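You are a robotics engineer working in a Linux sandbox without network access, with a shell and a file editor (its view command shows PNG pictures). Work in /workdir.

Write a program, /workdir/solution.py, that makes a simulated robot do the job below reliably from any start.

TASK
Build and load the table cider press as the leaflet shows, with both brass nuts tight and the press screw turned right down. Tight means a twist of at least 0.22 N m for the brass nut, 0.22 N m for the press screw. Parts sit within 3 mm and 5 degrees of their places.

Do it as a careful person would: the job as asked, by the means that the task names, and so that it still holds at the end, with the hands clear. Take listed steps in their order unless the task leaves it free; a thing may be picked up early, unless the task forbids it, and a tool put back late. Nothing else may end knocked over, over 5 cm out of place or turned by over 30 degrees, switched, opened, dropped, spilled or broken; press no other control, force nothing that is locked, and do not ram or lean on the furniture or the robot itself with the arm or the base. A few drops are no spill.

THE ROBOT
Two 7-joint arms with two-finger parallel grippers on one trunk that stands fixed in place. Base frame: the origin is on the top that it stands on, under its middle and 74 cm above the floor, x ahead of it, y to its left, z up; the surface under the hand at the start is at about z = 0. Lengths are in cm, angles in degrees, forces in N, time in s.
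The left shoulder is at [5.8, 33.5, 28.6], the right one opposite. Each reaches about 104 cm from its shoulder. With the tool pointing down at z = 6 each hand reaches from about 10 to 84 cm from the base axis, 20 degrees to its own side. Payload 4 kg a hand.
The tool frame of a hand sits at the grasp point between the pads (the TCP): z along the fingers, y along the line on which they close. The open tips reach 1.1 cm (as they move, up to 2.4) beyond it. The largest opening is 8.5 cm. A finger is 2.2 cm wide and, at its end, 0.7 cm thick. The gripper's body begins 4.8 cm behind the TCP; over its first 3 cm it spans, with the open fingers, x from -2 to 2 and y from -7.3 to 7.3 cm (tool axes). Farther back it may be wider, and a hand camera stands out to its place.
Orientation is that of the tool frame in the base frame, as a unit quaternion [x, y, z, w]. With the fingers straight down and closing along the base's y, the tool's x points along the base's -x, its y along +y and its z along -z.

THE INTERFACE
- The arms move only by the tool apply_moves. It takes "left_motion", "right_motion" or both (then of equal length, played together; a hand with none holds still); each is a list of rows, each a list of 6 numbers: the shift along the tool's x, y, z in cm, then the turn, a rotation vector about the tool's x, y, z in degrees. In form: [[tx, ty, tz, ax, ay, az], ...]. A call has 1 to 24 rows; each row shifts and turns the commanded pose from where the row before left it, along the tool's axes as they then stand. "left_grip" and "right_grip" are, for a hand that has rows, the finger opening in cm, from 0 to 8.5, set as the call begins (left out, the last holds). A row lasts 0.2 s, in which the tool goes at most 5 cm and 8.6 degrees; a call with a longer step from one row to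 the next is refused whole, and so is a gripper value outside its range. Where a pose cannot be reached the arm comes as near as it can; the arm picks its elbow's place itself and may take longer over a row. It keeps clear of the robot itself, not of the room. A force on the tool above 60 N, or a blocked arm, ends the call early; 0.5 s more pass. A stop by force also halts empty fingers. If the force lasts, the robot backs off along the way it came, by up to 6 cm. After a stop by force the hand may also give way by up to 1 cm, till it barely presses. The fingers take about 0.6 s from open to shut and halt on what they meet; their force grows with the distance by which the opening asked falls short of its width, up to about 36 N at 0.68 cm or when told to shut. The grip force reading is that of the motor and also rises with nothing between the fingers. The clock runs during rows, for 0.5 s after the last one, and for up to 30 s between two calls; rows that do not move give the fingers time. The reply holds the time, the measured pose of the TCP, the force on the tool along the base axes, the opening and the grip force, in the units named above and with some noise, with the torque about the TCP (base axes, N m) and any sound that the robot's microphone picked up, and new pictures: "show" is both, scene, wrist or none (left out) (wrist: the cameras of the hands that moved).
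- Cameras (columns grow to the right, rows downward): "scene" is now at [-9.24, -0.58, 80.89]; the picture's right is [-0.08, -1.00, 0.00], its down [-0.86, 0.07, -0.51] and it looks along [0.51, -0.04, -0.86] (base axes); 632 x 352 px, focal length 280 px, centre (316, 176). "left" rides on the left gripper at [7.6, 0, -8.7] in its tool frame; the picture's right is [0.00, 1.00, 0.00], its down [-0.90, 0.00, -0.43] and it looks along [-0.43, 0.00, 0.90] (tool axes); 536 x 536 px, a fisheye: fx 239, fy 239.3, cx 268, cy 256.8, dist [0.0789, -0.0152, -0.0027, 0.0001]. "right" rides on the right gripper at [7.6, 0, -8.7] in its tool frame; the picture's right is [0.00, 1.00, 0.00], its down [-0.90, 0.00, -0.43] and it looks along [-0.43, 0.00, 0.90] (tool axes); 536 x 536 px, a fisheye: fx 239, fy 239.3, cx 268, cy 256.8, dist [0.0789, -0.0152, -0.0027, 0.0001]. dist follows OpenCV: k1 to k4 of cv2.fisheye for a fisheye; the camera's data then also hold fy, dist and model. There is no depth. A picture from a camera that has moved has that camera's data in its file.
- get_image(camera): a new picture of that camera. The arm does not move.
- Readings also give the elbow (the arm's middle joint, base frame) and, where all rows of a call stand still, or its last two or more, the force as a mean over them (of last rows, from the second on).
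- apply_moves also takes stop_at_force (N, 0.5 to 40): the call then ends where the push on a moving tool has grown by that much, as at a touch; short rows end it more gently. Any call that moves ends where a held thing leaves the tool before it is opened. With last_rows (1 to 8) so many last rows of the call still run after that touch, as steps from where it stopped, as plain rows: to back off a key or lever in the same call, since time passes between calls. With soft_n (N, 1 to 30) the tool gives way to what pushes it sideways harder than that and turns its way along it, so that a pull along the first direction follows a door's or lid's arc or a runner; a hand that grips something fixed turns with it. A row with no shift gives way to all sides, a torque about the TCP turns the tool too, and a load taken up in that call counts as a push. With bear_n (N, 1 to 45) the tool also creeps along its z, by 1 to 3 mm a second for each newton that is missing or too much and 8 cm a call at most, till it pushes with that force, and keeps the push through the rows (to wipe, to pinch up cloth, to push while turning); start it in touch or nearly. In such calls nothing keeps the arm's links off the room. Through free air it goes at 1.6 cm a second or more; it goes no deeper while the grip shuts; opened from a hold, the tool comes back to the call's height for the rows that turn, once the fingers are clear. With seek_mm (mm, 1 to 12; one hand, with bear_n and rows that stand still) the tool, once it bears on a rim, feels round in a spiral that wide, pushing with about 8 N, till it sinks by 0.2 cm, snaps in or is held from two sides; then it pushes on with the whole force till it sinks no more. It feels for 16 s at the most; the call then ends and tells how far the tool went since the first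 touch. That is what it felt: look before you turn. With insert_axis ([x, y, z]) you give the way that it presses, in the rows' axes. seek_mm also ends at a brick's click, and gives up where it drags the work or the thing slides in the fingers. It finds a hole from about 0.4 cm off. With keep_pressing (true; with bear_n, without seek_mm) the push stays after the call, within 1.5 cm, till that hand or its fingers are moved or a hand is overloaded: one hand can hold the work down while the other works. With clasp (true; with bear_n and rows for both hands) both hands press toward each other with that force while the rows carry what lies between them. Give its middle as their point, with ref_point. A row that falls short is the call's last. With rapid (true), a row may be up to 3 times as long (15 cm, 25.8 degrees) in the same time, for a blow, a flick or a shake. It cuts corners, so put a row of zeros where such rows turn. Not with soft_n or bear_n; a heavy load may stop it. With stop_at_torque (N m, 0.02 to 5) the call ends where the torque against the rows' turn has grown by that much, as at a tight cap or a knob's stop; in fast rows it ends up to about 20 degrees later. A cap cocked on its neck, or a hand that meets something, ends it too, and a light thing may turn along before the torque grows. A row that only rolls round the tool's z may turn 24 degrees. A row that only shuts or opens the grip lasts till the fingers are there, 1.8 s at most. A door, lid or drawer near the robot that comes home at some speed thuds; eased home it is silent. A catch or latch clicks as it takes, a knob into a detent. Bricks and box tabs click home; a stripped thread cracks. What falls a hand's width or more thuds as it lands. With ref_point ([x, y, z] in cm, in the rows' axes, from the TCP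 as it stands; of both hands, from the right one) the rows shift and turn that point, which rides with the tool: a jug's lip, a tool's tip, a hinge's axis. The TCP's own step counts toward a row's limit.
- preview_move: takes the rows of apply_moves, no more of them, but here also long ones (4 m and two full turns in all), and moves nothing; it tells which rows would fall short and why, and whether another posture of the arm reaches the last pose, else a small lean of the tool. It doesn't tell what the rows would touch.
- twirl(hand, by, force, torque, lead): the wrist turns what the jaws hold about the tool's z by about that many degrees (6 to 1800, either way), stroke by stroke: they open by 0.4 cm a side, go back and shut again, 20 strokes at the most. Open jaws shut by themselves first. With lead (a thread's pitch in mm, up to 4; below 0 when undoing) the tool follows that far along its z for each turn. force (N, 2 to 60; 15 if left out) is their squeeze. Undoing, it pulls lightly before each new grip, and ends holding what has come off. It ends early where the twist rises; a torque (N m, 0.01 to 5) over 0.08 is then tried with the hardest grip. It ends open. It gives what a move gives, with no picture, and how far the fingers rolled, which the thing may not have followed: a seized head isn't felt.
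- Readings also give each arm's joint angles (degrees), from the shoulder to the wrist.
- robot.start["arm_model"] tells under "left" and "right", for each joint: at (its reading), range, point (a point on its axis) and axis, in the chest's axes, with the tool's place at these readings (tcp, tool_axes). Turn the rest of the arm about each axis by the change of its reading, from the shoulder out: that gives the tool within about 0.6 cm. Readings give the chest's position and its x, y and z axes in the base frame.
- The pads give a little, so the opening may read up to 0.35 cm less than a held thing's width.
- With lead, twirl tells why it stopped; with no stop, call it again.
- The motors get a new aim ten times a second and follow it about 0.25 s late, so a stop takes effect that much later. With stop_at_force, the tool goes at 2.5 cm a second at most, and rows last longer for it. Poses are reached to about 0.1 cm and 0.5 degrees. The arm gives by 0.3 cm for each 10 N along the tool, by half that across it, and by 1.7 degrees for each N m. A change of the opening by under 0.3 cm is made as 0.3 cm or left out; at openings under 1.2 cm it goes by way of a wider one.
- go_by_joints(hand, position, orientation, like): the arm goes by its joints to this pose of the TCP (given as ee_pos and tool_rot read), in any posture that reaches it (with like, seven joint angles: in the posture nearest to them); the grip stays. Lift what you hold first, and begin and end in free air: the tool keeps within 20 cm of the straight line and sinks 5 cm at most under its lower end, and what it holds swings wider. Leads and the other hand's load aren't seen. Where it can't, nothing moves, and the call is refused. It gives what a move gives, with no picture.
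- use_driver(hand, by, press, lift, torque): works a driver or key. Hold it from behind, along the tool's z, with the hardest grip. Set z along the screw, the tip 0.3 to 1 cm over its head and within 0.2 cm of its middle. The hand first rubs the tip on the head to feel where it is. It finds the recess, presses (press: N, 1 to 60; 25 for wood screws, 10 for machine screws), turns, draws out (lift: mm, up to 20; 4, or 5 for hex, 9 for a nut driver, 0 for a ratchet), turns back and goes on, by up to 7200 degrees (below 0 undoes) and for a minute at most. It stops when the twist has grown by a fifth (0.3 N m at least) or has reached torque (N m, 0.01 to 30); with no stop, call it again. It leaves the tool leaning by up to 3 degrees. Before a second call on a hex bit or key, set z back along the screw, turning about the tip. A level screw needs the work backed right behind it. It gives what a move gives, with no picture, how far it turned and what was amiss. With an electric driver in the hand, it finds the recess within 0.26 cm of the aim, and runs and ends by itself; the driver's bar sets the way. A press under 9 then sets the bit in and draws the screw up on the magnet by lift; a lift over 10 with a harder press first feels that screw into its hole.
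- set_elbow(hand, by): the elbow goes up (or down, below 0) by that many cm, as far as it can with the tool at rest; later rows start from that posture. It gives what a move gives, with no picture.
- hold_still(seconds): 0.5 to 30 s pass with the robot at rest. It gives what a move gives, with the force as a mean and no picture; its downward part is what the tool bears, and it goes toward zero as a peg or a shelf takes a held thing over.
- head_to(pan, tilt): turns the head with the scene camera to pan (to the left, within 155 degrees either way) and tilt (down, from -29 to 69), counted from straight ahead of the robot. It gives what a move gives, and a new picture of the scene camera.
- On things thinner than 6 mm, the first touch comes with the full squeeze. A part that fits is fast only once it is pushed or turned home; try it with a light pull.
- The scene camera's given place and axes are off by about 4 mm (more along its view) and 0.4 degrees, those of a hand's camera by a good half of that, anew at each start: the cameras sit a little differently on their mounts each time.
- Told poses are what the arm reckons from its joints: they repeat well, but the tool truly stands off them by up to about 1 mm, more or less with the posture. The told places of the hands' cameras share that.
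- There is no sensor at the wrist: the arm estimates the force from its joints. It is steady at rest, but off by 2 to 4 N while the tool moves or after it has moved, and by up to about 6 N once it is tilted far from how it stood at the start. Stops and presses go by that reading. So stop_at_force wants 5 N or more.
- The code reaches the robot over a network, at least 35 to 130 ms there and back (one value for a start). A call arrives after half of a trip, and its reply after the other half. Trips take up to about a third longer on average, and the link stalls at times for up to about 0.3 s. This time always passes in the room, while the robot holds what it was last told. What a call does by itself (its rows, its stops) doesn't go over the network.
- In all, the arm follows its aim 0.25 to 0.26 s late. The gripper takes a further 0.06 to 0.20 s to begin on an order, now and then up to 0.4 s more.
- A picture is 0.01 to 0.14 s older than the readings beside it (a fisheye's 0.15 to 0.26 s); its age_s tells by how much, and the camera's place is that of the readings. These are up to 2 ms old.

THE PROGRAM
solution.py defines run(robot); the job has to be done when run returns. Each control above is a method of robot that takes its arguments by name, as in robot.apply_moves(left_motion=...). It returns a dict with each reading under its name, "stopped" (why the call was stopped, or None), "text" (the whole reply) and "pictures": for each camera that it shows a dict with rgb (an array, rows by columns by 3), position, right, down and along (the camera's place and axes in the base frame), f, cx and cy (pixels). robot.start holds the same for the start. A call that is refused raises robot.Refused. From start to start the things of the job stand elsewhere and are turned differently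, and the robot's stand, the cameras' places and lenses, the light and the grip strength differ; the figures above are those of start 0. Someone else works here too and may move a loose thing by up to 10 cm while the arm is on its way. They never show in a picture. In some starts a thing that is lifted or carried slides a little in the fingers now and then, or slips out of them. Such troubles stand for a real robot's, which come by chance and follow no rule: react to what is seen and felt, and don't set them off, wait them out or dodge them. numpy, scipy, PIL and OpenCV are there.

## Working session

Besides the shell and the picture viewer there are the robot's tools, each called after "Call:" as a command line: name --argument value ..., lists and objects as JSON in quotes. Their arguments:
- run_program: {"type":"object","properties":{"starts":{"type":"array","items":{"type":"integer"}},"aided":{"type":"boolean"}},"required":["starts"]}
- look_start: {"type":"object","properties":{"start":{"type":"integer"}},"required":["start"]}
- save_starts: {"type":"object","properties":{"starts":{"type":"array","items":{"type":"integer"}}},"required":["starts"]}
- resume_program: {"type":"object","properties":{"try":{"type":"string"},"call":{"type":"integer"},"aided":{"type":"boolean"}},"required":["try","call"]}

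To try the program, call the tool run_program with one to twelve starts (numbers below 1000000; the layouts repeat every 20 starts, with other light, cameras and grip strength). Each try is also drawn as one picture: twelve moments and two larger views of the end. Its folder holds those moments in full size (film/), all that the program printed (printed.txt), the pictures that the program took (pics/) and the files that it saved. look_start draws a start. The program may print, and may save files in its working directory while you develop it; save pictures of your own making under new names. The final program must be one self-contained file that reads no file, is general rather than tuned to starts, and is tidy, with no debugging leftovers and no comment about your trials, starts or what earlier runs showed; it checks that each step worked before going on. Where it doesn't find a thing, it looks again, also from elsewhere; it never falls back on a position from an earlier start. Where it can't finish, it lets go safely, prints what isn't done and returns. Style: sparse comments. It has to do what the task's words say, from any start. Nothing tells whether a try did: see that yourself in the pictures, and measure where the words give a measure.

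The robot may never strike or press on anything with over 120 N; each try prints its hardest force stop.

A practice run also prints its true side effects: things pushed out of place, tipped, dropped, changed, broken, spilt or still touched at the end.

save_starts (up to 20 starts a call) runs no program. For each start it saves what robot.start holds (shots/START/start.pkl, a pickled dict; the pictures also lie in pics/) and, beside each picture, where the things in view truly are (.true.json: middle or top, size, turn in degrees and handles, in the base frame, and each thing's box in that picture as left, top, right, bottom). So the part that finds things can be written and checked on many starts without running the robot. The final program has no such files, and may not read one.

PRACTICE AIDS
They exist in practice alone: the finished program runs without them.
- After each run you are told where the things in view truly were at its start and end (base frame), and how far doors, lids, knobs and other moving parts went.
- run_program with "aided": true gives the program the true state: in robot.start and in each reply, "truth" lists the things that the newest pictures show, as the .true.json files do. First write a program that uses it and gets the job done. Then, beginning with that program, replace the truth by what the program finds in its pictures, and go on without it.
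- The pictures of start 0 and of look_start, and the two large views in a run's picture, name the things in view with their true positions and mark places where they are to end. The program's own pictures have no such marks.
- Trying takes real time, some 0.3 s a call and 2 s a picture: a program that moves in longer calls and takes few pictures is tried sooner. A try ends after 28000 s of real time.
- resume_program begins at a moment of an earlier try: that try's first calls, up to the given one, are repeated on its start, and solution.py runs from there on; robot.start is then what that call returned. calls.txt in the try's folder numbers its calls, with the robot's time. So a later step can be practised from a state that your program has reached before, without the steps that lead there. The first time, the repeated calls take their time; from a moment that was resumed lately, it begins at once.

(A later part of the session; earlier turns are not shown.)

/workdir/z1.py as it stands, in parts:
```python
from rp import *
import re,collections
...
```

```bash
cd /workdir && sed -i 's/^from rp import \*/from rp import *\nfrom rp import _R/' z1.py && OMP_NUM_THREADS=1 python3 z1.py
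```

```text
== joint 4 at its end (1 is at the shoulder)
l [ 32. -35.  26.] tilt 6 room -3.1 [6.8 6.8 6.8] [  0.    0.  -16.    5.2] [-69.  65.   0.   6.   0. 103.  98.]  2.1 cm and 5.0 degrees
l [ 29. -35.  13.] tilt 2 room -2.1 [6.8 6.8 6.8] [  0.    0.  -16.    5.2] [ -72.   76.    0.    6.    1.  100. -145.]  0.8 cm and 1.0 degrees
r [29. 44. 14.] tilt 14 room -4.7 [6.8 6.8 6.8] [  0.    0.  -16.    5.2] [ 78.  76.   0.   6. -11.  90.  -7.]  4.3 cm and 3.0 degrees
r [24. 39. 24.] tilt 8 room -2.9 [6.8 6.8 6.8] [  0.    0.  -16.    5.2] [ 74.  67.   0.   6.   5. 100.  12.]  2.1 cm and 1.0 degrees
r [20. 35. 13.] tilt 18 room -2.5 [6.8 6.8 6.8] [  0.    0.  -16.    5.2] [ 71.  77.   0.   6.  17. 105.  42.]  1.5 cm and 1.0 degrees
l [ 29. -36.  12.] tilt 3 room -3.9 [6.8 6.8 6.8] [  0.    0.  -16.    5.2] [-72.  76.   0.   6.   0. 101. -79.]  3.0 cm and 2.0 degrees
l [ 28. -32.  10.] tilt 11 room -2.3 [6.8 6.8 6.8] [  0.    0.  -16.    5.2] [-74.  78.   0.   6.   6. 105.  38.]  1.1 cm and 1.0 degrees
r [29. 48. 12.] tilt 20 room -2.2 [6.8 6.8 6.8] [  0.    0.  -16.    5.2] [75. 77.  0.  6. -2. 77. 18.]  1.2 cm and 0.0 degrees
l [23. 17. 15.] tilt 26 room -3.1 [6.8 6.7 6.8] [  0.    0.  -26.    5.2] [-78.   3.   0. 149.  50.  35.   1.]  1.1 cm and 6.0 degrees
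l [ 7. 14. 13.] tilt 8 room -3.2 [6.8 5.7 6.8] [  5.5   2.  -15.2   3.7] [-76.   1.   0. 149. -16.  28. 122.]  1.7 cm and 8.0 degrees
l [11. 16. 15.] tilt 17 room -2.8 [6.1 4.9 6.8] [ 0.   4.8 -6.7  2.5] [-105.   -1.    0.  148.   27.   39.    8.]  1.9 cm and 8.0 degrees
l [16. 18. 15.] tilt 18 room -3.1 [6.8 4.4 6.8] [  0.    0.  -21.    5.2] [-88.  -3.   0. 149.  29.  40. -88.]  1.4 cm and 1.0 degrees
l [23. 19. 19.] tilt 32 room -3.7 [6.8 4.1 6.8] [  0.    0.  -21.    5.2] [-87.  -7.   0. 150.  47.  45. -41.]  1.2 cm and 5.0 degrees
l [13. 16. 16.] tilt 14 room -2.4 [6.8 4.  6.8] [  5.5   2.  -15.2   3.7] [-91.  -6.   0. 147.  23.  39.  75.]  0.5 cm and 3.0 degrees
l [17. 17. 18.] tilt 25 room -3.2 [6.8 3.7 6.8] [  0.    0.  -21.    5.2] [-97.  -7.   0. 149.  36.  45.  18.]  1.3 cm and 8.0 degrees
r [ 10. -17.  15.] tilt 17 room -2.5 [6.8 3.6 6.8] [ 0.   4.8 -6.7  2.5] [106.  -2.   0. 147. -25.  41. 114.]  1.3 cm and 2.0 degrees
r [ 12. -20.  15.] tilt 25 room -3.0 [6.8 3.4 6.8] [  0.    0.  -16.    5.2] [112.   2.   0. 148. -29.  48.  64.]  2.0 cm and 4.0 degrees
l [ 9. 21. 12.] tilt 9 room -3.7 [6.8 2.6 6.8] [ 0.  -4.8 -6.7  2.5] [-64.   4.   0. 150.  -7.  35. -41.]  2.8 cm and 2.0 degrees
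l [19. 19. 12.] tilt 22 room -3.1 [6.8 2.5 6.8] [  8.3   0.  -10.    3.2] [-82.  10.   0. 149.  40.  34. 148.]  1.2 cm and 11.0 degrees
r [  4. -18.  15.] tilt 3 room -2.8 [6.8 2.1 6.8] [ 0.   4.8 -6.7  2.5] [ 91.  -7.   0. 148.   4.  38.  84.]  1.6 cm and 2.0 degrees
l [12. 20. 17.] tilt 17 room -2.8 [6.8 1.8 6.8] [ 0.  -4.8 -6.7  2.5] [-105.   -9.    0.  148.   22.   49.  -99.]  1.5 cm and 1.0 degrees
l [11. 20. 13.] tilt 13 room -3.3 [6.8 1.8 6.8] [ 0.  -4.8 -6.7  2.5] [ -90.    3.    0.  149.   17.   37. -117.]  2.1 cm and 4.0 degrees
r [  7. -20.  12.] tilt 10 room -3.1 [6.8 1.6 6.8] [ 0.  -4.8 -6.7  2.5] [  71.    4.    0.  149.    9.   37. -111.]  1.7 cm and 8.0 degrees
r [  7. -23.  13.] tilt 10 room -4.0 [6.8 1.3 6.8] [  0.    0.  -11.    4.8] [ 80.  -1.   0. 150.   2.  40. -26.]  3.1 cm and 7.0 degrees
l [13. 26.  3.] tilt 30 room -2.5 [6.8 0.9 6.8] [-0.5  4.1 -3.1  2. ] [-81.  39.   0. 147.  27.  24.  14.]  0.8 cm and 0.0 degrees
r [  7. -16.  13.] tilt 3 room -3.3 [6.8 0.7 6.8] [  8.3   0.  -10.    3.2] [  92.    0.    0.  149.   -5.   30. -147.]  2.2 cm and 15.0 degrees
l [15. 39. 15.] tilt 10 room -2.3 [6.8 0.7 6.8] [ 0.  -4.8 -6.7  2.5] [ 50.  -6.   0. 147.  -6.  48. -28.]  0.9 cm and 0.0 degrees
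l [15. 36. 10.] tilt 29 room -2.3 [6.8 0.6 6.8] [ 0.5  4.1 -3.1  2. ] [-20.  20.   0. 147.  17.  41.  77.]  0.5 cm and 0.0 degrees
l [12. 41.  7.] tilt 31 room -1.9 [6.8 0.6 6.8] [-0.5  4.1 -3.1  2. ] [ 89.  30.   0. 146. -19.  34. 124.]  0.8 cm and 0.0 degrees
r [ 23. -36.  23.] tilt 25 room -4.2 [6.8 0.5 6.8] [  0.    0.  -16.    5.2] [-57. -28.   0. 147.  29.  56.  36.]  1.1 cm and 7.0 degrees
l [15. 38.  6.] tilt 38 room -2.0 [6.8 0.4 6.8] [ 0.   4.8 -6.7  2.5] [ 84.  38.   0. 146. -29.  34. 148.]  0.9 cm and 0.0 degrees
r [ 16. -36.   4.] tilt 39 room -2.1 [6.8 0.1 6.8] [-0.5 -4.1 -3.1  2. ] [ 36.  44.   0. 147. -33.  30.  -9.]  1.0 cm and 0.0 degrees
r [ 20. -33.  21.] tilt 19 room -2.1 [ 6.8 -0.4  6.8] [  0.    0.  -16.    5.2] [-45. -23.   0. 147.  22.  59.  -7.]  0.7 cm and 2.0 degrees
r [ 20. -34.  21.] tilt 15 room -5.0 [ 6.8 -0.8  6.8] [  0.    0.  -16.    5.2] [-24. -31.   0. 146.  12.  53.  77.]  1.0 cm and 6.0 degrees
l [11. 19. 15.] tilt 10 room -2.6 [ 6.8 -1.6  6.8] [  8.3   0.  -10.    3.2] [-91.  -6.   0. 148.  15.  42. 131.]  1.5 cm and 12.0 degrees
l [ 23. -39.  11.] tilt 1 room -3.2 [6.8 6.8 6.3] [ 0.  -4.8 -6.7  2.5] [ -76.   77.    0.    6.   -0.   98. -133.]  2.2 cm and 4.0 degrees
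r [16. 50. 12.] tilt 24 room -2.1 [6.8 6.8 5.2] [  0.    0.  -26.    5.2] [ 78.  78.   0.   6.  15.  78. 101.]  1.2 cm and 1.0 degrees
== joint 4, 7 at its end (1 is at the shoulder)
r [  9. -16.  19.] tilt 14 room -2.1 [ 6.8 -2.1  6.8] [  8.3   0.  -10.    3.2] [  99.  -19.    0.  147.  -15.   43. -160.]  0.9 cm and 6.0 degrees
== joint 6 at its end (1 is at the shoulder)
l [ 17. -10.  32.] tilt 34 room -2.5 [6.8 6.8 6.8] [  0.    0.  -16.    5.2] [-79.  45.   0.  46.   6. 122. -95.]  1.6 cm and 4.0 degrees
l [ 27. -31.  32.] tilt 2 room -3.9 [6.8 6.8 6.8] [  0.    0.  -16.    5.2] [-72.  61.   0.   6.   2. 114. -21.]  3.2 cm and 1.0 degrees
l [ 11. -21.  36.] tilt 25 room -3.3 [6.8 6.8 4.4] [  8.3   0.  -10.    3.2] [-76.  52.   0.  20. -20. 125.  14.]  1.8 cm and 3.0 degrees
r [ 7. 18. 32.] tilt 30 room -3.1 [ 6.8  6.8 -0.3] [ 0.  -4.8 -6.7  2.5] [ 81.  52.   0.  30.  17. 124.  80.]  2.0 cm and 2.0 degrees
l [  8. -15.  25.] tilt 39 room -2.4 [ 6.8  6.8 -1.3] [  5.5   2.  -15.2   3.7] [-81.  56.   0.  40. -13. 122. -22.]  1.0 cm and 2.0 degrees
r [ 6. 21. 28.] tilt 35 room -4.1 [ 6.8  6.8 -2.8] [  8.3   0.  -10.    3.2] [ 80.  62.   0.  18.  22. 129.  25.]  2.8 cm and 3.0 degrees
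== the arm would meet the other arm
l [ 15. -29.  30.] tilt 6 room 2.0 [6.8 6.8 0.7] [ 5.   0.  -9.5  2.9] [-79.  48.   0.  34.  -6.  98.  64.]  0.4 cm and 0.0 degrees
r [ 7. 24. 30.] tilt 37 room 6.3 [6.8 6.8 0.5] [0.8 2.8 1.8 0.4] [ 72.  23.   0.  90.  41.  55. -65.]  0.4 cm and 0.0 degrees
r [ 7. 19. 24.] tilt 19 room -0.4 [ 6.8  6.8 -0.2] [ 0.   4.8 -6.7  2.5] [  85.   45.    0.   53.    8.   98. -131.]  1.3 cm and 6.0 degrees
l [  5. -22.  26.] tilt 9 room -1.4 [ 6.8  6.8 -0.4] [ 0.   4.8 -6.7  2.5] [ -86.   33.    0.   69.   -9.   75. -126.]  0.6 cm and 0.0 degrees
l [  4. -19.   6.] tilt 27 room 1.8 [ 6.8  6.8 -0.9] [  0.    0.  -21.    5.2] [ -81.   57.    0.   68.  -20.   76. -124.]  0.7 cm and 0.0 degrees
l [14. -7.  9.] tilt 38 room 0.6 [ 4.4  6.8 -1.2] [  0.    0.  -31.    5.2] [-83.  56.   0.  72.   6.  91.  90.]  0.7 cm and 0.0 degrees
l [  1. -22.  25.] tilt 48 room 3.0 [ 6.8  6.8 -1.3] [  0.    0.  -11.    4.8] [ -74.   52.    0.   55.  -41.  100. -146.]  2.8 cm and 7.0 degrees
l [  2. -20.  25.] tilt 23 room -1.7 [ 6.8  6.8 -1.4] [  0.    0.  -16.    5.2] [-87.  48.   0.  48. -14. 102. 139.]  2.3 cm and 9.0 degrees
r [ 4. 16.  7.] tilt 32 room 1.3 [ 6.8  6.8 -1.4] [  0.    0.  -26.    5.2] [ 82.  58.   0.  65.  16.  85. 114.]  2.5 cm and 0.0 degrees
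r [-0. 21. 27.] tilt 36 room 3.3 [ 6.8  6.8 -1.6] [  8.3   0.  -10.    3.2] [78. 38.  0. 71. 35. 83. 27.]  0.7 cm and 1.0 degrees
l [ 10. -26.  25.] tilt 43 room 8.2 [ 6.8  6.8 -1.6] [-0.8  2.8  1.8  0.4] [-65.  43.   0.  68. -44.  79. -78.]  2.7 cm and 0.0 degrees
l [ -1. -14.  11.] tilt 42 room 1.3 [ 6.8  6.8 -1.6] [  5.5  -2.  -15.2   3.7] [-82.  56.   0.  69. -27.  89.  43.]  1.3 cm and 2.0 degrees
r [12. 24. 10.] tilt 6 room 1.1 [ 6.8  6.8 -1.7] [  5.5  -2.  -15.2   3.7] [82. 43.  0. 82.  4. 50.  4.]  1.3 cm and 1.0 degrees
l [ 10. -25.  20.] tilt 29 room 2.1 [ 6.8  6.8 -1.7] [-0.5 -4.1 -3.1  2. ] [-80.  28.   0.  99. -26.  30. 146.]  2.1 cm and 0.0 degrees
r [12. 20. 23.] tilt 2 room 0.9 [ 6.8  6.8 -1.7] [  8.3   0.  -10.    3.2] [ 82.  34.   0.  74.   2.  73. -13.]  0.5 cm and 0.0 degrees
r [ 4. 17. 19.] tilt 32 room 3.5 [ 6.8  6.8 -1.9] [  5.5   2.  -15.2   3.7] [ 77.  44.   0.  70.  25.  87. -65.]  1.0 cm and 2.0 degrees
r [18. 36. 14.] tilt 15 room 0.6 [ 6.8  6.8 -1.9] [  0.    0.  -21.    5.2] [83. 52.  0. 58. -7. 57. 18.]  0.6 cm and 0.0 degrees
l [  2. -20.  21.] tilt 21 room -0.9 [ 6.8  6.8 -2. ] [  0.    0.  -16.    5.2] [-85.  46.   0.  60. -15.  89. 149.]  1.2 cm and 5.0 degrees
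r [10. 23. 22.] tilt 47 room -1.3 [ 6.8  6.8 -2.2] [  8.3   0.  -10.    3.2] [ 69.  66.   0.  29.  35. 117. -97.]  1.1 cm and 4.0 degrees
l [ 14. -21.  24.] tilt 1 room 1.2 [ 6.8  6.8 -2.7] [  8.3   0.  -10.    3.2] [-82.  35.   0.  70.  -1.  75.  53.]  0.7 cm and 1.0 degrees
l [  7. -19.  23.] tilt 11 room -0.1 [ 6.8  6.8 -4.2] [  8.3   0.  -10.    3.2] [-84.  37.   0.  70.  -9.  80.  17.]  2.2 cm and 3.0 degrees
== the arm would meet the robot's body
r [ -0. -23.  13.] tilt 41 room 1.3 [3.9 4.7 6.8] [  0.    0.  -31.    5.2] [119.  29.   0. 129.   1.  63. -36.]  1.3 cm and 1.0 degrees
l [ 5. 18. 19.] tilt 37 room 0.7 [2.8 6.8 6.8] [  0.    0.  -26.    5.2] [-118.   18.    0.  125.   12.   73.  116.]  1.5 cm and 12.0 degrees
r [ 5. 10. 31.] tilt 49 room 1.1 [2.2 6.8 6.8] [ 0.  -4.8 -6.7  2.5] [121.  29.   0.  88. -42.  91. -92.]  2.9 cm and 0.0 degrees
r [-1. 15. 11.] tilt 26 room -2.4 [1.8 6.8 6.8] [  8.3   0.  -10.    3.2] [113.  31.   0. 115. -51.  29. -78.]  4.5 cm and 0.0 degrees
r [ -2. -13.   3.] tilt 25 room -1.0 [1.4 6.8 6.8] [  0.    0.  -26.    5.2] [ 115.   38.    0.  127.   -4.   40. -139.]  4.4 cm and 0.0 degrees
l [  2. -12.   7.] tilt 27 room -1.9 [1.3 6.8 6.8] [ 0.  -4.8 -6.7  2.5] [-113.   39.    0.  107.   41.   43. -155.]  2.9 cm and 0.0 degrees
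l [10. 10.  6.] tilt 34 room -0.3 [0.9 6.8 6.8] [  0.    0.  -21.    5.2] [-115.   36.    0.  136.   45.   39.   85.]  1.0 cm and 0.0 degrees
l [ 5.  4. 24.] tilt 21 room 0.1 [-0.5  6.8  6.8] [  0.    0.  -16.    5.2] [-113.    1.    0.  123.   25.   58.   45.]  0.5 cm and 0.0 degrees
r [  6. -25.  13.] tilt 41 room -3.4 [-0.8 -0.7  6.8] [  0.    0.  -31.    5.2] [ 95.  26.   0. 136.  -2.  59.  90.]  1.6 cm and 0.0 degrees
l [5. 6. 3.] tilt 37 room -0.7 [-1.   6.8  6.8] [0.8 2.8 1.8 0.4] [-51.  45.   0. 144. -88.  36.  92.]  2.1 cm and 0.0 degrees
l [ 7. -2.  5.] tilt 17 room 3.0 [-1.2  6.8  6.8] [  0.    0.  -11.    4.8] [-78.  38.   0. 114. -17.  42. -26.]  0.6 cm and 0.0 degrees
r [7. 1. 5.] tilt 40 room 7.5 [-1.2  6.8  6.8] [-0.8  2.8  1.8  0.4] [ 54.  42.   0. 129.  67.  43.  18.]  1.9 cm and 0.0 degrees
l [5. 9. 7.] tilt 44 room 0.2 [-1.4  6.8  6.8] [ 0.  -4.8 -6.7  2.5] [-124.   43.    0.  120.   28.   59.   66.]  1.7 cm and 0.0 degrees
r [ 1.  6. 12.] tilt 33 room 0.4 [-1.4  6.8  6.8] [-0.5 -4.1 -3.1  2. ] [117.  38.   0. 100. -28.  66. -39.]  2.7 cm and 0.0 degrees
r [3. 7. 6.] tilt 41 room 9.9 [-1.8  6.8  6.8] [ 0.   4.8 -6.7  2.5] [ 65.  44.   0. 114.  53.  52.  54.]  0.5 cm and 0.0 degrees
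r [-0.  6.  4.] tilt 44 room -1.9 [-1.8  6.8  6.8] [ 0.8 -2.8  1.8  0.4] [113.  61.   0.  77. -18.  84. -63.]  3.1 cm and 0.0 degrees
r [ 5. -5.  5.] tilt 21 room 5.5 [-1.9  6.8  6.8] [ 0.  -4.8 -6.7  2.5] [ 73.  33.   0. 131.  35.  32.  61.]  0.8 cm and 0.0 degrees
r [ 12. -11.  28.] tilt 42 room -3.7 [-2.8  6.8  6.8] [  0.    0.  -26.    5.2] [110.  12.   0. 115. -26.  88. -69.]  0.6 cm and 5.0 degrees
r [14. -9. 12.] tilt 36 room -5.8 [-3.7  6.8  6.8] [  0.    0.  -26.    5.2] [ 106.   28.    0.  129.  -36.   53. -138.]  0.8 cm and 8.0 degrees
r [ 5. -8. 12.] tilt 20 room -6.7 [-4.6  6.8  6.8] [  0.    0.  -26.    5.2] [ 105.   23.    0.  124.  -12.   52. -160.]  0.5 cm and 3.0 degrees
r [ 8. -9. 14.] tilt 28 room -6.6 [-5.1  6.8  6.8] [  0.    0.  -26.    5.2] [105.  23.   0. 123. -19.  58.  85.]  1.3 cm and 1.0 degrees
r [ 13. -40.   7.] tilt 44 room 5.0 [6.8 1.1 6.8] [-0.8 -2.8  1.8  0.4] [ -59.   40.    0.  134.    6.   51. -102.]  0.6 cm and 0.0 degrees
r [ -3. -27.  17.] tilt 33 room -1.6 [6.8 0.7 6.8] [  0.    0.  -11.    4.8] [ 81.   4.   0. 146.  21.  60. -73.]  1.7 cm and 5.0 degrees
r [ 14. -29.   6.] tilt 34 room 0.5 [6.8 0.4 6.8] [ 0.5  4.1 -3.1  2. ] [ 12.  35.   0. 142.   7.  38.  80.]  1.0 cm and 0.0 degrees
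r [ 12. -27.  14.] tilt 36 room 1.4 [6.8 0.2 6.8] [-0.8  2.8  1.8  0.4] [ 10.  20.   0. 140.  10.  56.  13.]  1.1 cm and 0.0 degrees
r [ 11. -40.   3.] tilt 49 room 5.3 [6.8 0.2 6.8] [0.8 2.8 1.8 0.4] [-82.  52.   0. 133.  12.  44.  49.]  1.7 cm and 0.0 degrees
r [ 16. -31.  15.] tilt 47 room 0.3 [6.8 0.1 6.8] [-0.5  4.1 -3.1  2. ] [-56.  25.   0. 142.  19.  58. -20.]  1.4 cm and 0.0 degrees
l [ 8. 24.  3.] tilt 46 room 1.7 [ 6.8 -0.1  6.8] [-0.5 -4.1 -3.1  2. ] [-28.  50.   0. 140. -23.  36. -15.]  0.7 cm and 0.0 degrees
r [ 12. -30.   8.] tilt 40 room 0.7 [ 6.8 -0.3  6.8] [ 0.8 -2.8  1.8  0.4] [  47.   35.    0.  142.   -8.   43. -109.]  2.3 cm and 0.0 degrees
r [  6. -41.   6.] tilt 46 room 3.7 [ 6.8 -0.3  6.8] [-0.8 -2.8  1.8  0.4] [-66.  44.   0. 136.  -7.  46. -20.]  2.3 cm and 0.0 degrees
r [ 12. -30.   8.] tilt 37 room -0.5 [ 6.8 -0.4  6.8] [  8.3   0.  -10.    3.2] [  42.   32.    0.  144.   -5.   42. -136.]  2.2 cm and 0.0 degrees
r [ 12. -39.  28.] tilt 34 room 5.1 [ 6.8 -0.6  6.8] [-0.8  2.8  1.8  0.4] [-42.   0.   0. 123.  -1.  92.  88.]  1.3 cm and 8.0 degrees
r [ 10. -26.   7.] tilt 46 room 4.0 [ 6.8 -0.8  6.8] [-0.8  2.8  1.8  0.4] [ 50.  42.   0. 136.   4.  48.  57.]  1.8 cm and 0.0 degrees
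l [ 6. 42. 13.] tilt 28 room 0.2 [ 6.8 -0.8  6.8] [ 0.  -4.8 -6.7  2.5] [ 79.  14.   0. 143.   4.  51. -85.]  1.2 cm and 0.0 degrees
l [ 6. 39. 30.] tilt 35 room 4.2 [ 6.8 -1.   6.8] [-0.5 -4.1 -3.1  2. ] [ 59.  -6.   0. 126.   7.  95. -50.]  2.0 cm and 0.0 degrees
l [ 9. 26. 23.] tilt 40 room 7.4 [ 6.8 -1.1  6.8] [-0.8  2.8  1.8  0.4] [-68.   9.   0. 129.   1.  82.  23.]  0.7 cm and 0.0 degrees
r [ 14. -37.  22.] tilt 21 room 4.0 [ 6.8 -1.3  6.8] [-0.5  4.1 -3.1  2. ] [-43.  -9.   0. 136.   5.  73.  32.]  1.1 cm and 4.0 degrees
r [ 14. -34.  27.] tilt 45 room 5.0 [ 6.8 -1.3  6.8] [-0.8  2.8  1.8  0.4] [-21.   9.   0. 124.   3.  92.  33.]  1.0 cm and 0.0 degrees
r [  9. -43.  24.] tilt 47 room 4.2 [ 6.8 -1.5  6.8] [-0.5 -4.1 -3.1  2. ] [ -3.   7.   0. 135. -18.  82. -15.]  1.8 cm and 0.0 degrees
l [ 7. 24. 23.] tilt 23 room 4.9 [ 6.8 -1.6  6.8] [-0.5 -4.1 -3.1  2. ] [-53.  -8.   0. 134.  -8.  76. -43.]  1.9 cm and 3.0 degrees
l [17. 33.  7.] tilt 43 room -2.3 [ 6.8 -1.7  6.8] [  8.3   0.  -10.    3.2] [  66.   39.    0.  147.  -33.   37. -134.]  1.8 cm and 0.0 degrees
l [17. 33. 19.] tilt 21 room -1.0 [ 6.8 -1.7  6.8] [ 0.  -4.8 -6.7  2.5] [ 46. -12.   0. 145. -18.  62. -63.]  1.0 cm and 0.0 degrees
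r [ 10. -38.  17.] tilt 39 room 3.2 [ 6.8 -1.7  6.8] [ 0.5  4.1 -3.1  2. ] [-35.  15.   0. 137.  -3.  67. 134.]  4.2 cm and 0.0 degrees
l [ 5. 27. 30.] tilt 5 room -5.8 [ 6.8 -2.1  6.8] [-0.5  4.1 -3.1  2. ] [-72. -37.   0. 129.  -5.  89.  41.]  0.9 cm and 2.0 degrees
r [  6. -24.  22.] tilt 14 room 3.0 [ 6.8 -2.5  6.8] [ 0.   4.8 -6.7  2.5] [ 81. -14.   0. 137.   3.  70.  67.]  1.8 cm and 2.0 degrees
r [ 10. -25.  28.] tilt 14 room 3.6 [ 6.8 -2.5  6.8] [ 0.  -4.8 -6.7  2.5] [ 85. -19.   0. 129.  -6.  83. -88.]  0.6 cm and 4.0 degrees
r [ 16. -38.  29.] tilt 33 room 5.3 [ 6.8 -2.6  6.8] [ 0.   4.8 -6.7  2.5] [-96. -15.   0. 132.  19.  90.  24.]  2.4 cm and 15.0 degrees
r [  6. -21.  11.] tilt 32 room -1.9 [ 6.8 -3.1  6.8] [  8.3   0.  -10.    3.2] [ 43.  19.   0. 146.  25.  44. 141.]  1.5 cm and 8.0 degrees
r [ 11. -25.  29.] tilt 42 room -2.4 [ 6.8 -3.1  6.8] [ 0.   4.8 -6.7  2.5] [134.  -6.   0. 132. -17.  93. 131.]  0.7 cm and 2.0 degrees
l [ 9. 21. 21.] tilt 14 room -1.8 [ 6.8 -4.2  6.8] [  5.5   2.  -15.2   3.7] [-113.  -24.    0.  144.   15.   62.  120.]  1.5 cm and 13.0 degrees
l [  5. -24.   9.] tilt 45 room 5.0 [6.8 6.8 0.4] [-0.8 -2.8  1.8  0.4] [ -75.   42.    0.  116. -110.   33. -160.]  1.4 cm and 6.0 degrees
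l [ 15. -31.   8.] tilt 9 room 3.1 [6.8 6.8 0.4] [  0.    0.  -16.    5.2] [-78.  55.   0.  62.  -9.  59. -68.]  0.7 cm and 0.0 degrees
l [ 13. -28.   9.] tilt 40 room 7.2 [6.8 6.8 0.4] [0.8 2.8 1.8 0.4] [-67.  46.   0.  96. -66.  39.  62.]  0.7 cm and 0.0 degrees
l [  9. -26.   4.] tilt 31 room 3.9 [6.8 6.8 0.2] [0.8 2.8 1.8 0.4] [-75.  47.   0. 102. -69.  25.  55.]  0.7 cm and 0.0 degrees
r [15. 36.  4.] tilt 21 room 2.3 [ 6.8  6.8 -0.1] [  0.    0.  -21.    5.2] [80. 55.  0. 75. 12. 31. 65.]  2.1 cm and 0.0 degrees
l [ 13. -42.  12.] tilt 31 room 3.3 [ 6.8  6.8 -1. ] [  0.    0.  -16.    5.2] [-78.  55.   0.  63. -28.  40. -68.]  1.0 cm and 0.0 degrees
l [ 11. -22.  14.] tilt 6 room -0.4 [ 6.8  6.8 -1.1] [  5.5  -2.  -15.2   3.7] [-84.  45.   0.  71.  -1.  70. 104.]  0.8 cm and 0.0 degrees
l [ 12. -31.   7.] tilt 39 room 8.9 [ 6.8  6.8 -1.2] [-0.8  2.8  1.8  0.4] [-67.  54.   0.  81. -54.  49.   9.]  3.0 cm and 0.0 degrees
l [ 11. -28.   7.] tilt 30 room 5.5 [ 6.8  6.8 -1.2] [ 0.5  4.1 -3.1  2. ] [-73.  46.   0.  94. -51.  32.  13.]  2.4 cm and 0.0 degrees
l [  9. -25.  14.] tilt 44 room 3.5 [ 6.8  6.8 -1.2] [-0.5  4.1 -3.1  2. ] [-69.  65.   0.  44. -35.  98. -55.]  2.3 cm and 0.0 degrees
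l [ 17. -27.   4.] tilt 10 room 1.0 [ 6.8  6.8 -1.2] [  5.5   2.  -15.2   3.7] [-82.  52.   0.  79.   8.  42.  12.]  1.6 cm and 0.0 degrees
l [  6. -26.  13.] tilt 36 room 1.9 [ 6.8  6.8 -1.3] [-0.5  4.1 -3.1  2. ] [-80.  34.   0. 108. -75.  20. -19.]  2.6 cm and 0.0 degrees
l [ 11. -29.   7.] tilt 36 room 0.1 [ 6.8  6.8 -1.5] [-0.5  4.1 -3.1  2. ] [ -80.   43.    0.  106. -115.   10.   42.]  2.6 cm and 0.0 degrees
r [12. 38.  6.] tilt 18 room 2.8 [ 6.8  6.8 -1.5] [  0.    0.  -16.    5.2] [79. 62.  0. 53. 18. 57.  8.]  2.9 cm and 0.0 degrees
r [23. 32.  3.] tilt 40 room -2.5 [ 6.8  6.8 -1.6] [  5.5   2.  -15.2   3.7] [ 88.  55.   0.  88. -75.  31. -33.]  2.4 cm and 0.0 degrees
[ 32  50  81 103 135 158 195 229]
[ 10  21  43  68  87 144 170 205]
[ 3  4 14 27 50 52 61 76]
```

```bash
cd /workdir && ls runs | tail -20; ls runs/016_start69 | head -20; sed -n 1,5p runs/016_start69/calls.txt | cut -c1-400; grep -n "joint\|body\|elbow" runs/016_start*/log.txt | cut -c1-330 | head -70
```

```text
015_start38
015_start39
015_start41
015_start44
015_start45
015_start47
016_start57
016_start59
016_start60
016_start61
016_start62
016_start63
016_start64
016_start66
016_start67
016_start68
016_start69
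016_start70
017_start29
017_start9
calls.txt
film
film.png
log.txt
pics
printed.txt
solution.py
state103.pkl
state115.pkl
state131.pkl
state143.pkl
state146.pkl
state155.pkl
state166.pkl
state174.pkl
state185.pkl
state193.pkl
state204.pkl
state213.pkl
state223.pkl
1 5.8 s apply_moves
2 7.3 s apply_moves
3 9.1 s apply_moves
4 10.3 s set_elbow
5 11.3 s apply_moves
runs/016_start57/log.txt:1:[4 11]    call set_elbow {'by': 20} [44.43 -9.08 29.99] F [0.3, 0.5, 0.4] T [-0.09, -0.1, -0.08] o 8.52 j7 116.0  ['right hand out of reach, approached as far as the arm can: row 1']
runs/016_start57/log.txt:2:[13 34]    call set_elbow {'by': 20} [44.75 -7.69 29.83] F [0.2, -0.3, 1.1] T [0.0, 0.13, 0.02] o 8.52 j7 113.6  ['left hand out of reach, approached as far as the arm can: row 1']
runs/016_start57/log.txt:3:[26 60]    call set_elbow {'by': 20} [ 5.52 16.06 29.34] F [1.3, 1.1, 1.1] T [-0.21, 0.32, -0.13] o 8.52 j7 -75.7  ['left hand out of reach, approached as far as the arm can: row 1']
runs/016_start57/log.txt:4:[36 78]    call set_elbow {'by': 20} [ 59.06 -37.89  29.3 ] F [-0.8, 1.8, -0.2] T [-0.27, -0.14, -0.12] o 8.52 j7 11.3  ['right hand out of reach, approached as far as the arm can: row 1']
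runs/016_start57/log.txt:243:[447 804]    call set_elbow {'by': 20} [37.13 13.14 15.77] F [0.0, 0.9, -0.3] T [-0.24, -0.05, -0.18] o 4.76 j7 62.4  ['right hand out of reach, approached as far as the arm can: row 1']
runs/016_start57/log.txt:253:[467 835]    call set_elbow {'by': 20} [ 50.51 -16.    26.63] F [0.5, 2.2, -0.5] T [-0.32, -0.04, -0.14] o 4.76 j7 -75.3  ['right hand out of reach, approached as far as the arm can: row 1']
runs/016_start57/log.txt:290:[541 1566]    call set_elbow {'by': 20} [ 29.99 -52.94  37.76] F [1.7, 0.7, 0.7] T [-0.18, 0.01, -0.25] o 7.36 j7 -5.8  ['right hand out of reach, approached as far as the arm can: row 1']
runs/016_start59/log.txt:1:[7 18]    call set_elbow {'by': 20} [49.72  0.88 30.02] F [0.5, 0.6, 0.1] T [-0.1, 0.11, 0.09] o 8.51 j7 -117.1  ['right hand out of reach, approached as far as the arm can: row 1']
runs/016_start59/log.txt:65:[105 235]    call set_elbow {'by': 20} [53.56  7.05 20.92] F [0.5, -0.5, 0.7] T [0.09, -0.17, -0.26] o 2.99 j7 123.4  ['left hand out of reach, approached as far as the arm can: row 1']
runs/016_start59/log.txt:108:[193 396]    call set_elbow {'by': 20} [29.32 22.51 20.58] F [0.8, -1.3, -0.3] T [0.21, 0.03, 0.02] o 2.68 j7 91.8  ['right hand out of reach, approached as far as the arm can: row 1']
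runs/016_start59/log.txt:148:[270 535]    call set_elbow {'by': 20} [ 52.83 -16.91  15.96] F [-0.3, -1.1, 0.1] T [0.16, -0.13, 0.19] o 4.8 j7 -97.0  ['right hand out of reach, approached as far as the arm can: row 1']
runs/016_start59/log.txt:151:[273 540]    call set_elbow {'by': 20} [ 59.36 -19.13   9.  ] F [0.3, -0.9, 1.0] T [0.06, -0.04, 0.07] o 4.8 j7 -120.4  ['right hand out of reach, approached as far as the arm can: row 1']
runs/016_start59/log.txt:154:[281 558]    call set_elbow {'by': 20} [40.83  0.1  24.85] F [0.8, -1.3, -0.8] T [0.05, -0.04, 0.19] o 2.99 j7 45.3  ['right hand out of reach, approached as far as the arm can: row 1']
runs/016_start59/log.txt:166:[302 606]    call set_elbow {'by': 20} [ 64.84 -25.69   7.62] F [-1.6, 0.1, -0.3] T [0.06, -0.2, -0.16] o 2.99 j7 118.8  ['right hand out of reach, approached as far as the arm can: row 1']
runs/016_start59/log.txt:200:[363 715]    call set_elbow {'by': 20} [ 57.26 -23.17  22.37] F [-0.1, -1.1, 0.1] T [0.09, -0.12, -0.02] o 0.0 j7 -60.1  ['right hand out of reach, approached as far as the arm can: row 1']
runs/016_start59/log.txt:229:[433 892]    call set_elbow {'by': 20} [ 63.05 -21.69  15.96] F [-2.0, -1.1, 0.4] T [0.1, -0.16, -0.24] o 4.8 j7 95.9  ['right hand out of reach, approached as far as the arm can: row 1']
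runs/016_start59/log.txt:248:[465 958]    call set_elbow {'by': 20} [ 66.51 -27.91   8.97] F [-2.1, -0.2, 2.2] T [-0.14, -0.32, -0.31] o 4.8 j7 122.9  ['right hand out of reach, approached as far as the arm can: row 1']
runs/016_start59/log.txt:255:[488 998]    call set_elbow {'by': 20} [ 55.91 -22.13  22.35] F [-0.7, -0.3, 0.8] T [0.15, -0.17, 0.0] o 4.8 j7 -57.9  ['right hand out of reach, approached as far as the arm can: row 1']
runs/016_start59/log.txt:263:[505 1034]    call set_elbow {'by': 20} [ 63.95 -18.61  10.55] F [2.1, -1.6, -0.9] T [0.22, -0.01, -0.19] o 2.99 j7 -111.0  ['right hand out of reach, approached as far as the arm can: row 1']
runs/016_start59/log.txt:347:[665 1318]    call set_elbow {'by': 20} [43.27 31.04 15.83] F [1.8, -0.3, 0.3] T [-0.15, 0.05, -0.13] o 4.44 j7 -107.8  ['left hand out of reach, approached as far as the arm can: row 1']
runs/016_start59/log.txt:380:[738 1637]    call set_elbow {'by': 20} [42.17  6.63 26.68] F [2.3, -0.6, 2.2] T [-0.04, 0.15, -0.14] o 4.75 j7 84.9  ['left hand out of reach, approached as far as the arm can: row 1']
runs/016_start60/log.txt:1:[23 54]    call set_elbow {'by': 20} [ 5.57 15.88 29.26] F [-0.3, 1.7, -3.1] T [-0.26, -0.1, 0.04] o 8.52 j7 -85.1  ['left hand out of reach, approached as far as the arm can: row 1']
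runs/016_start60/log.txt:55:[86 181]    call set_elbow {'by': 20} [38.09 -3.47 25.7 ] F [-1.3, 0.3, 0.8] T [-0.01, -0.06, 0.03] o 3.0 j7 -73.5  ['right hand out of reach, approached as far as the arm can: row 1']
runs/016_start60/log.txt:77:[125 250]    call set_elbow {'by': 20} [48.61 -5.05 25.7 ] F [-1.3, 0.6, -0.8] T [-0.01, -0.04, -0.01] o 0.89 j7 -84.9  ['right hand out of reach, approached as far as the arm can: row 1']
runs/016_start60/log.txt:224:[401 769]    call set_elbow {'by': 20} [37.82 15.62 15.94] F [-0.8, 0.7, 0.9] T [-0.09, -0.14, -0.06] o 4.8 j7 123.1  ['right hand out of reach, approached as far as the arm can: row 1']
runs/016_start60/log.txt:235:[422 805]    call set_elbow {'by': 20} [ 50.54 -16.01  26.73] F [-0.4, -1.6, 0.5] T [0.34, 0.12, 0.01] o 4.68 j7 -78.0  ['right hand out of reach, approached as far as the arm can: row 1']
runs/016_start61/log.txt:1:[8 21]    call set_elbow {'by': 20} [49.99  0.82 30.01] F [-1.0, -2.3, 0.2] T [0.42, -0.07, 0.22] o 8.53 j7 -115.5  ['right hand out of reach, approached as far as the arm can: row 1']
runs/016_start61/log.txt:2:[13 35]    call set_elbow {'by': 20} [52.02 -0.26 29.79] F [0.5, 0.6, -1.6] T [-0.07, -0.14, -0.08] o 8.53 j7 121.1  ['left hand out of reach, approached as far as the arm can: row 1']
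runs/016_start61/log.txt:3:[18 47]    call set_elbow {'by': 20} [49.55 -3.08 30.01] F [-0.2, -0.2, -1.0] T [0.04, -0.1, -0.05] o 8.53 j7 -115.0  ['left hand out of reach, approached as far as the arm can: row 1']
runs/016_start61/log.txt:241:[435 799]    call set_elbow {'by': 20} [39.75 22.03 15.99] F [0.8, 0.4, -1.2] T [-0.12, -0.01, -0.13] o 4.4 j7 -108.9  ['left hand out of reach, approached as far as the arm can: row 1']
runs/016_start61/log.txt:267:[491 1090]    call set_elbow {'by': 20} [41.95  6.8  26.75] F [0.9, 0.6, -2.0] T [-0.26, -0.07, -0.18] o 4.8 j7 89.1  ['left hand out of reach, approached as far as the arm can: row 1']
runs/016_start62/log.txt:1:[14 38]    call set_elbow {'by': 20} [41.42 -6.42 30.02] F [0.1, 1.9, 1.0] T [-0.27, -0.03, 0.03] o 8.53 j7 9.9  ['left hand out of reach, approached as far as the arm can: row 1']
runs/016_start62/log.txt:2:[17 45]    call set_elbow {'by': 20} [42.13 -9.76 29.98] F [-1.4, 0.6, 2.2] T [-0.02, -0.21, 0.01] o 8.53 j7 -109.9  ['left hand out of reach, approached as far as the arm can: row 1']
runs/016_start62/log.txt:3:[26 63]    call set_elbow {'by': 20} [19.45 19.91 29.29] F [-0.7, 0.0, 1.2] T [0.09, -0.06, -0.23] o 8.53 j7 102.3  ['left hand out of reach, approached as far as the arm can: row 1']
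runs/016_start62/log.txt:4:[29 68]    call set_elbow {'by': 20} [25.51 36.54 29.31] F [0.6, 1.6, 0.1] T [-0.23, 0.1, -0.22] o 8.53 j7 87.9  ['left hand out of reach, approached as far as the arm can: row 1']
runs/016_start62/log.txt:57:[90 209]    call set_elbow {'by': 20} [38.06 -3.37 25.51] F [-1.3, -0.7, -1.3] T [0.09, -0.25, 0.22] o 3.0 j7 -76.6  ['right hand out of reach, approached as far as the arm can: row 1']
runs/016_start62/log.txt:278:[506 1356]    call set_elbow {'by': 20} [50.5  11.31 16.82] F [-1.9, 1.9, -0.6] T [-0.22, -0.34, 0.14] o 4.76 j7 111.2  ['right hand out of reach, approached as far as the arm can: row 1']
runs/016_start62/log.txt:302:[554 1640]    call set_elbow {'by': 20} [ 29.88 -52.98  37.53] F [-1.0, -0.2, 0.1] T [0.05, -0.12, 0.12] o 7.41 j7 -7.6  ['right hand out of reach, approached as far as the arm can: row 1']
runs/016_start63/log.txt:1:[11 32]    call set_elbow {'by': 20} [ 42.22 -10.08  30.3 ] F [1.6, 0.2, 0.0] T [0.07, 0.31, 0.15] o 8.53 j7 -111.8  ['left hand out of reach, approached as far as the arm can: row 1']
runs/016_start63/log.txt:2:[14 38]    call set_elbow {'by': 20} [41.4  -6.63 30.02] F [0.4, -1.4, -1.7] T [0.22, 0.13, 0.12] o 8.53 j7 11.5  ['left hand out of reach, approached as far as the arm can: row 1']
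runs/016_start63/log.txt:3:[17 45]    call set_elbow {'by': 20} [44.63 -7.77 29.97] F [1.5, 0.5, -0.3] T [-0.05, 0.23, 0.09] o 8.53 j7 133.9  ['left hand out of reach, approached as far as the arm can: row 1']
runs/016_start63/log.txt:4:[20 52]    call set_elbow {'by': 20} [ 34.67 -20.01  29.36] F [0.7, -1.1, 0.1] T [0.31, 0.29, 0.13] o 8.53 j7 6.4  ['left hand out of reach, approached as far as the arm can: row 1']
runs/016_start63/log.txt:5:[29 67]    call set_elbow {'by': 20} [21.92 21.97 29.28] F [0.5, -0.4, 0.0] T [0.2, 0.26, 0.06] o 8.53 j7 -101.2  ['left hand out of reach, approached as far as the arm can: row 1']
runs/016_start63/log.txt:127:[216 432]    call set_elbow {'by': 20} [36.01 -7.56 25.64] F [1.2, 1.9, -0.3] T [-0.12, 0.14, 0.07] o 0.88 j7 54.6  ['left hand out of reach, approached as far as the arm can: row 1']
runs/016_start63/log.txt:134:[228 454]    call set_elbow {'by': 20} [25.46 40.36 20.83] F [0.3, 0.7, 0.9] T [0.02, 0.08, 0.07] o 2.67 j7 66.9  ['left hand out of reach, approached as far as the arm can: row 1']
runs/016_start63/log.txt:139:[237 471]    call set_elbow {'by': 20} [48.79 -5.06 25.39] F [0.3, 1.3, -0.5] T [-0.18, 0.14, 0.15] o 0.88 j7 33.2  ['left hand out of reach, approached as far as the arm can: row 1']
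runs/016_start63/log.txt:148:[251 495]    call set_elbow {'by': 20} [10.7  21.11 16.29] F [-1.3, -1.0, -0.3] T [0.18, -0.08, 0.18] o 2.67 j7 21.1  ['left hand out of reach, approached as far as the arm can: row 1']
runs/016_start63/log.txt:151:[259 512]    call set_elbow {'by': 20} [ 38.66 -13.69  24.94] F [0.8, -0.3, -1.1] T [0.09, -0.14, 0.17] o 0.88 j7 95.0  ['left hand out of reach, approached as far as the arm can: row 1']
runs/016_start63/log.txt:255:[455 1079]    call set_elbow {'by': 20} [ 50.72 -15.95  26.65] F [-1.5, 1.9, 1.8] T [-0.1, -0.22, 0.03] o 4.8 j7 -76.3  ['right hand out of reach, approached as far as the arm can: row 1']
runs/016_start64/log.txt:1:[12 33]    call set_elbow {'by': 20} [44.68 -7.73 29.77] F [-1.2, 1.8, -0.2] T [-0.1, -0.06, -0.09] o 8.52 j7 114.9  ['left hand out of reach, approached as far as the arm can: row 1']
runs/016_start64/log.txt:55:[87 203]    call set_elbow {'by': 20} [38.3  -3.39 25.46] F [-0.4, 0.0, -0.7] T [-0.08, -0.07, 0.02] o 3.0 j7 -74.8  ['right hand out of reach, approached as far as the arm can: row 1']
runs/016_start64/log.txt:62:[99 226]    call set_elbow {'by': 20} [ 29.95 -52.95  37.75] F [0.5, 0.5, -1.3] T [-0.13, 0.18, -0.1] o 4.8 j7 -6.6  ['right hand out of reach, approached as far as the arm can: row 1']
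runs/016_start64/log.txt:67:[110 249]    call set_elbow {'by': 20} [47.01 -0.38 24.87] F [-0.8, -1.2, -0.2] T [0.24, -0.04, 0.08] o 3.0 j7 119.3  ['left hand out of reach, approached as far as the arm can: row 1']
runs/016_start64/log.txt:122:[211 429]    call set_elbow {'by': 20} [14.92 11.82 20.68] F [1.0, 0.7, -0.4] T [-0.01, 0.17, 0.05] o 2.67 j7 56.5  ['right hand out of reach, approached as far as the arm can: row 1']
runs/016_start64/log.txt:125:[214 433]    call set_elbow {'by': 20} [ 9.96 16.81 16.67] F [1.0, 0.0, -0.2] T [-0.02, 0.28, 0.04] o 2.67 j7 54.1  ['right hand out of reach, approached as far as the arm can: row 1']
runs/016_start64/log.txt:240:[430 842]    call set_elbow {'by': 20} [38.23 31.93  7.65] F [-1.1, -0.9, 0.4] T [0.21, 0.07, -0.05] o 3.87 j7 -12.5  ['left hand out of reach, approached as far as the arm can: row 1']
runs/016_start64/log.txt:254:[460 894]    call set_elbow {'by': 20} [ 50.62 -15.9   26.71] F [-0.2, -0.2, 0.5] T [-0.07, 0.09, 0.01] o 4.77 j7 80.9  ['right hand out of reach, approached as far as the arm can: row 1']
runs/016_start64/log.txt:274:[495 1370]    call set_elbow {'by': 20} [48.43  8.73 17.17] F [0.4, -0.8, -0.4] T [0.01, 0.1, -0.01] o 4.77 j7 104.4  ['right hand out of reach, approached as far as the arm can: row 1']
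runs/016_start64/log.txt:283:[508 1393]    call set_elbow {'by': 20} [43.83 14.63 10.21] F [0.1, -0.6, -2.1] T [0.16, 0.1, 0.05] o 6.48 j7 -80.3  ['right hand out of reach, approached as far as the arm can: row 1']
runs/016_start64/log.txt:286:[515 1408]    call set_elbow {'by': 20} [ 71.6  -16.79   8.71] F [-0.1, 0.2, -3.6] T [-0.1, -0.01, -0.21] o 5.61 j7 -86.8  ['right hand out of reach, approached as far as the arm can: row 1']
runs/016_start64/log.txt:292:[531 1432]    call set_elbow {'by': 20} [ 69.97 -24.25  17.1 ] F [0.5, -0.7, -1.8] T [0.2, 0.11, 0.08] o 7.41 j7 103.2  ['right hand out of reach, approached as far as the arm can: row 1']
runs/016_start64/log.txt:314:[577 1726]    call set_elbow {'by': 20} [42.75 -8.11 28.78] F [0.6, -0.5, -0.7] T [0.04, 0.09, 0.0] o 7.35 j7 -77.6  ['right hand out of reach, approached as far as the arm can: row 1']
runs/016_start66/log.txt:1:[12 32]    call set_elbow {'by': 20} [44.58 -7.69 29.8 ] F [-0.9, 0.4, 0.5] T [-0.04, -0.09, 0.2] o 8.51 j7 113.1  ['left hand out of reach, approached as far as the arm can: row 1']
runs/016_start66/log.txt:2:[25 61]    call set_elbow {'by': 20} [ 5.27 16.16 29.28] F [-0.5, -0.5, -1.4] T [0.14, 0.02, 0.1] o 8.51 j7 -90.7  ['left hand out of reach, approached as far as the arm can: row 1']
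runs/016_start66/log.txt:3:[32 73]    call set_elbow {'by': 20} [30.1  52.98 37.61] F [-0.5, 0.1, -1.4] T [0.12, 0.03, 0.04] o 8.51 j7 -11.9  ['left hand out of reach, approached as far as the arm can: row 1']
runs/016_start66/log.txt:55:[89 204]    call set_elbow {'by': 20} [38.21 -3.18 25.58] F [1.7, 0.5, 0.2] T [-0.14, 0.15, 0.06] o 2.99 j7 -77.8  ['right hand out of reach, approached as far as the arm can: row 1']
runs/016_start66/log.txt:110:[188 378]    call set_elbow {'by': 20} [14.33 19.1  16.7 ] F [0.7, 2.5, 2.1] T [-0.34, 0.07, -0.04] o 2.69 j7 91.2  ['right hand out of reach, approached as far as the arm can: row 1']
runs/016_start66/log.txt:129:[226 448]    call set_elbow {'by': 20} [14.91 19.52 20.75] F [1.0, 2.2, -1.0] T [-0.23, 0.02, 0.16] o 2.69 j7 -117.5  ['right hand out of reach, approached as far as the arm can: row 1']
runs/016_start66/log.txt:150:[269 535]    call set_elbow {'by': 20} [ 69.64 -23.54  16.24] F [-1.8, 0.8, 0.3] T [-0.09, -0.43, -0.04] o 2.69 j7 -62.3  ['right hand out of reach, approached as far as the arm can: row 1']
runs/016_start66/log.txt:221:[409 789]    call set_elbow {'by': 20} [17.47 16.69 21.31] F [0.6, 1.0, 0.6] T [-0.16, 0.04, 0.06] o 4.81 j7 32.2  ['right hand out of reach, approached as far as the arm can: row 1']
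```

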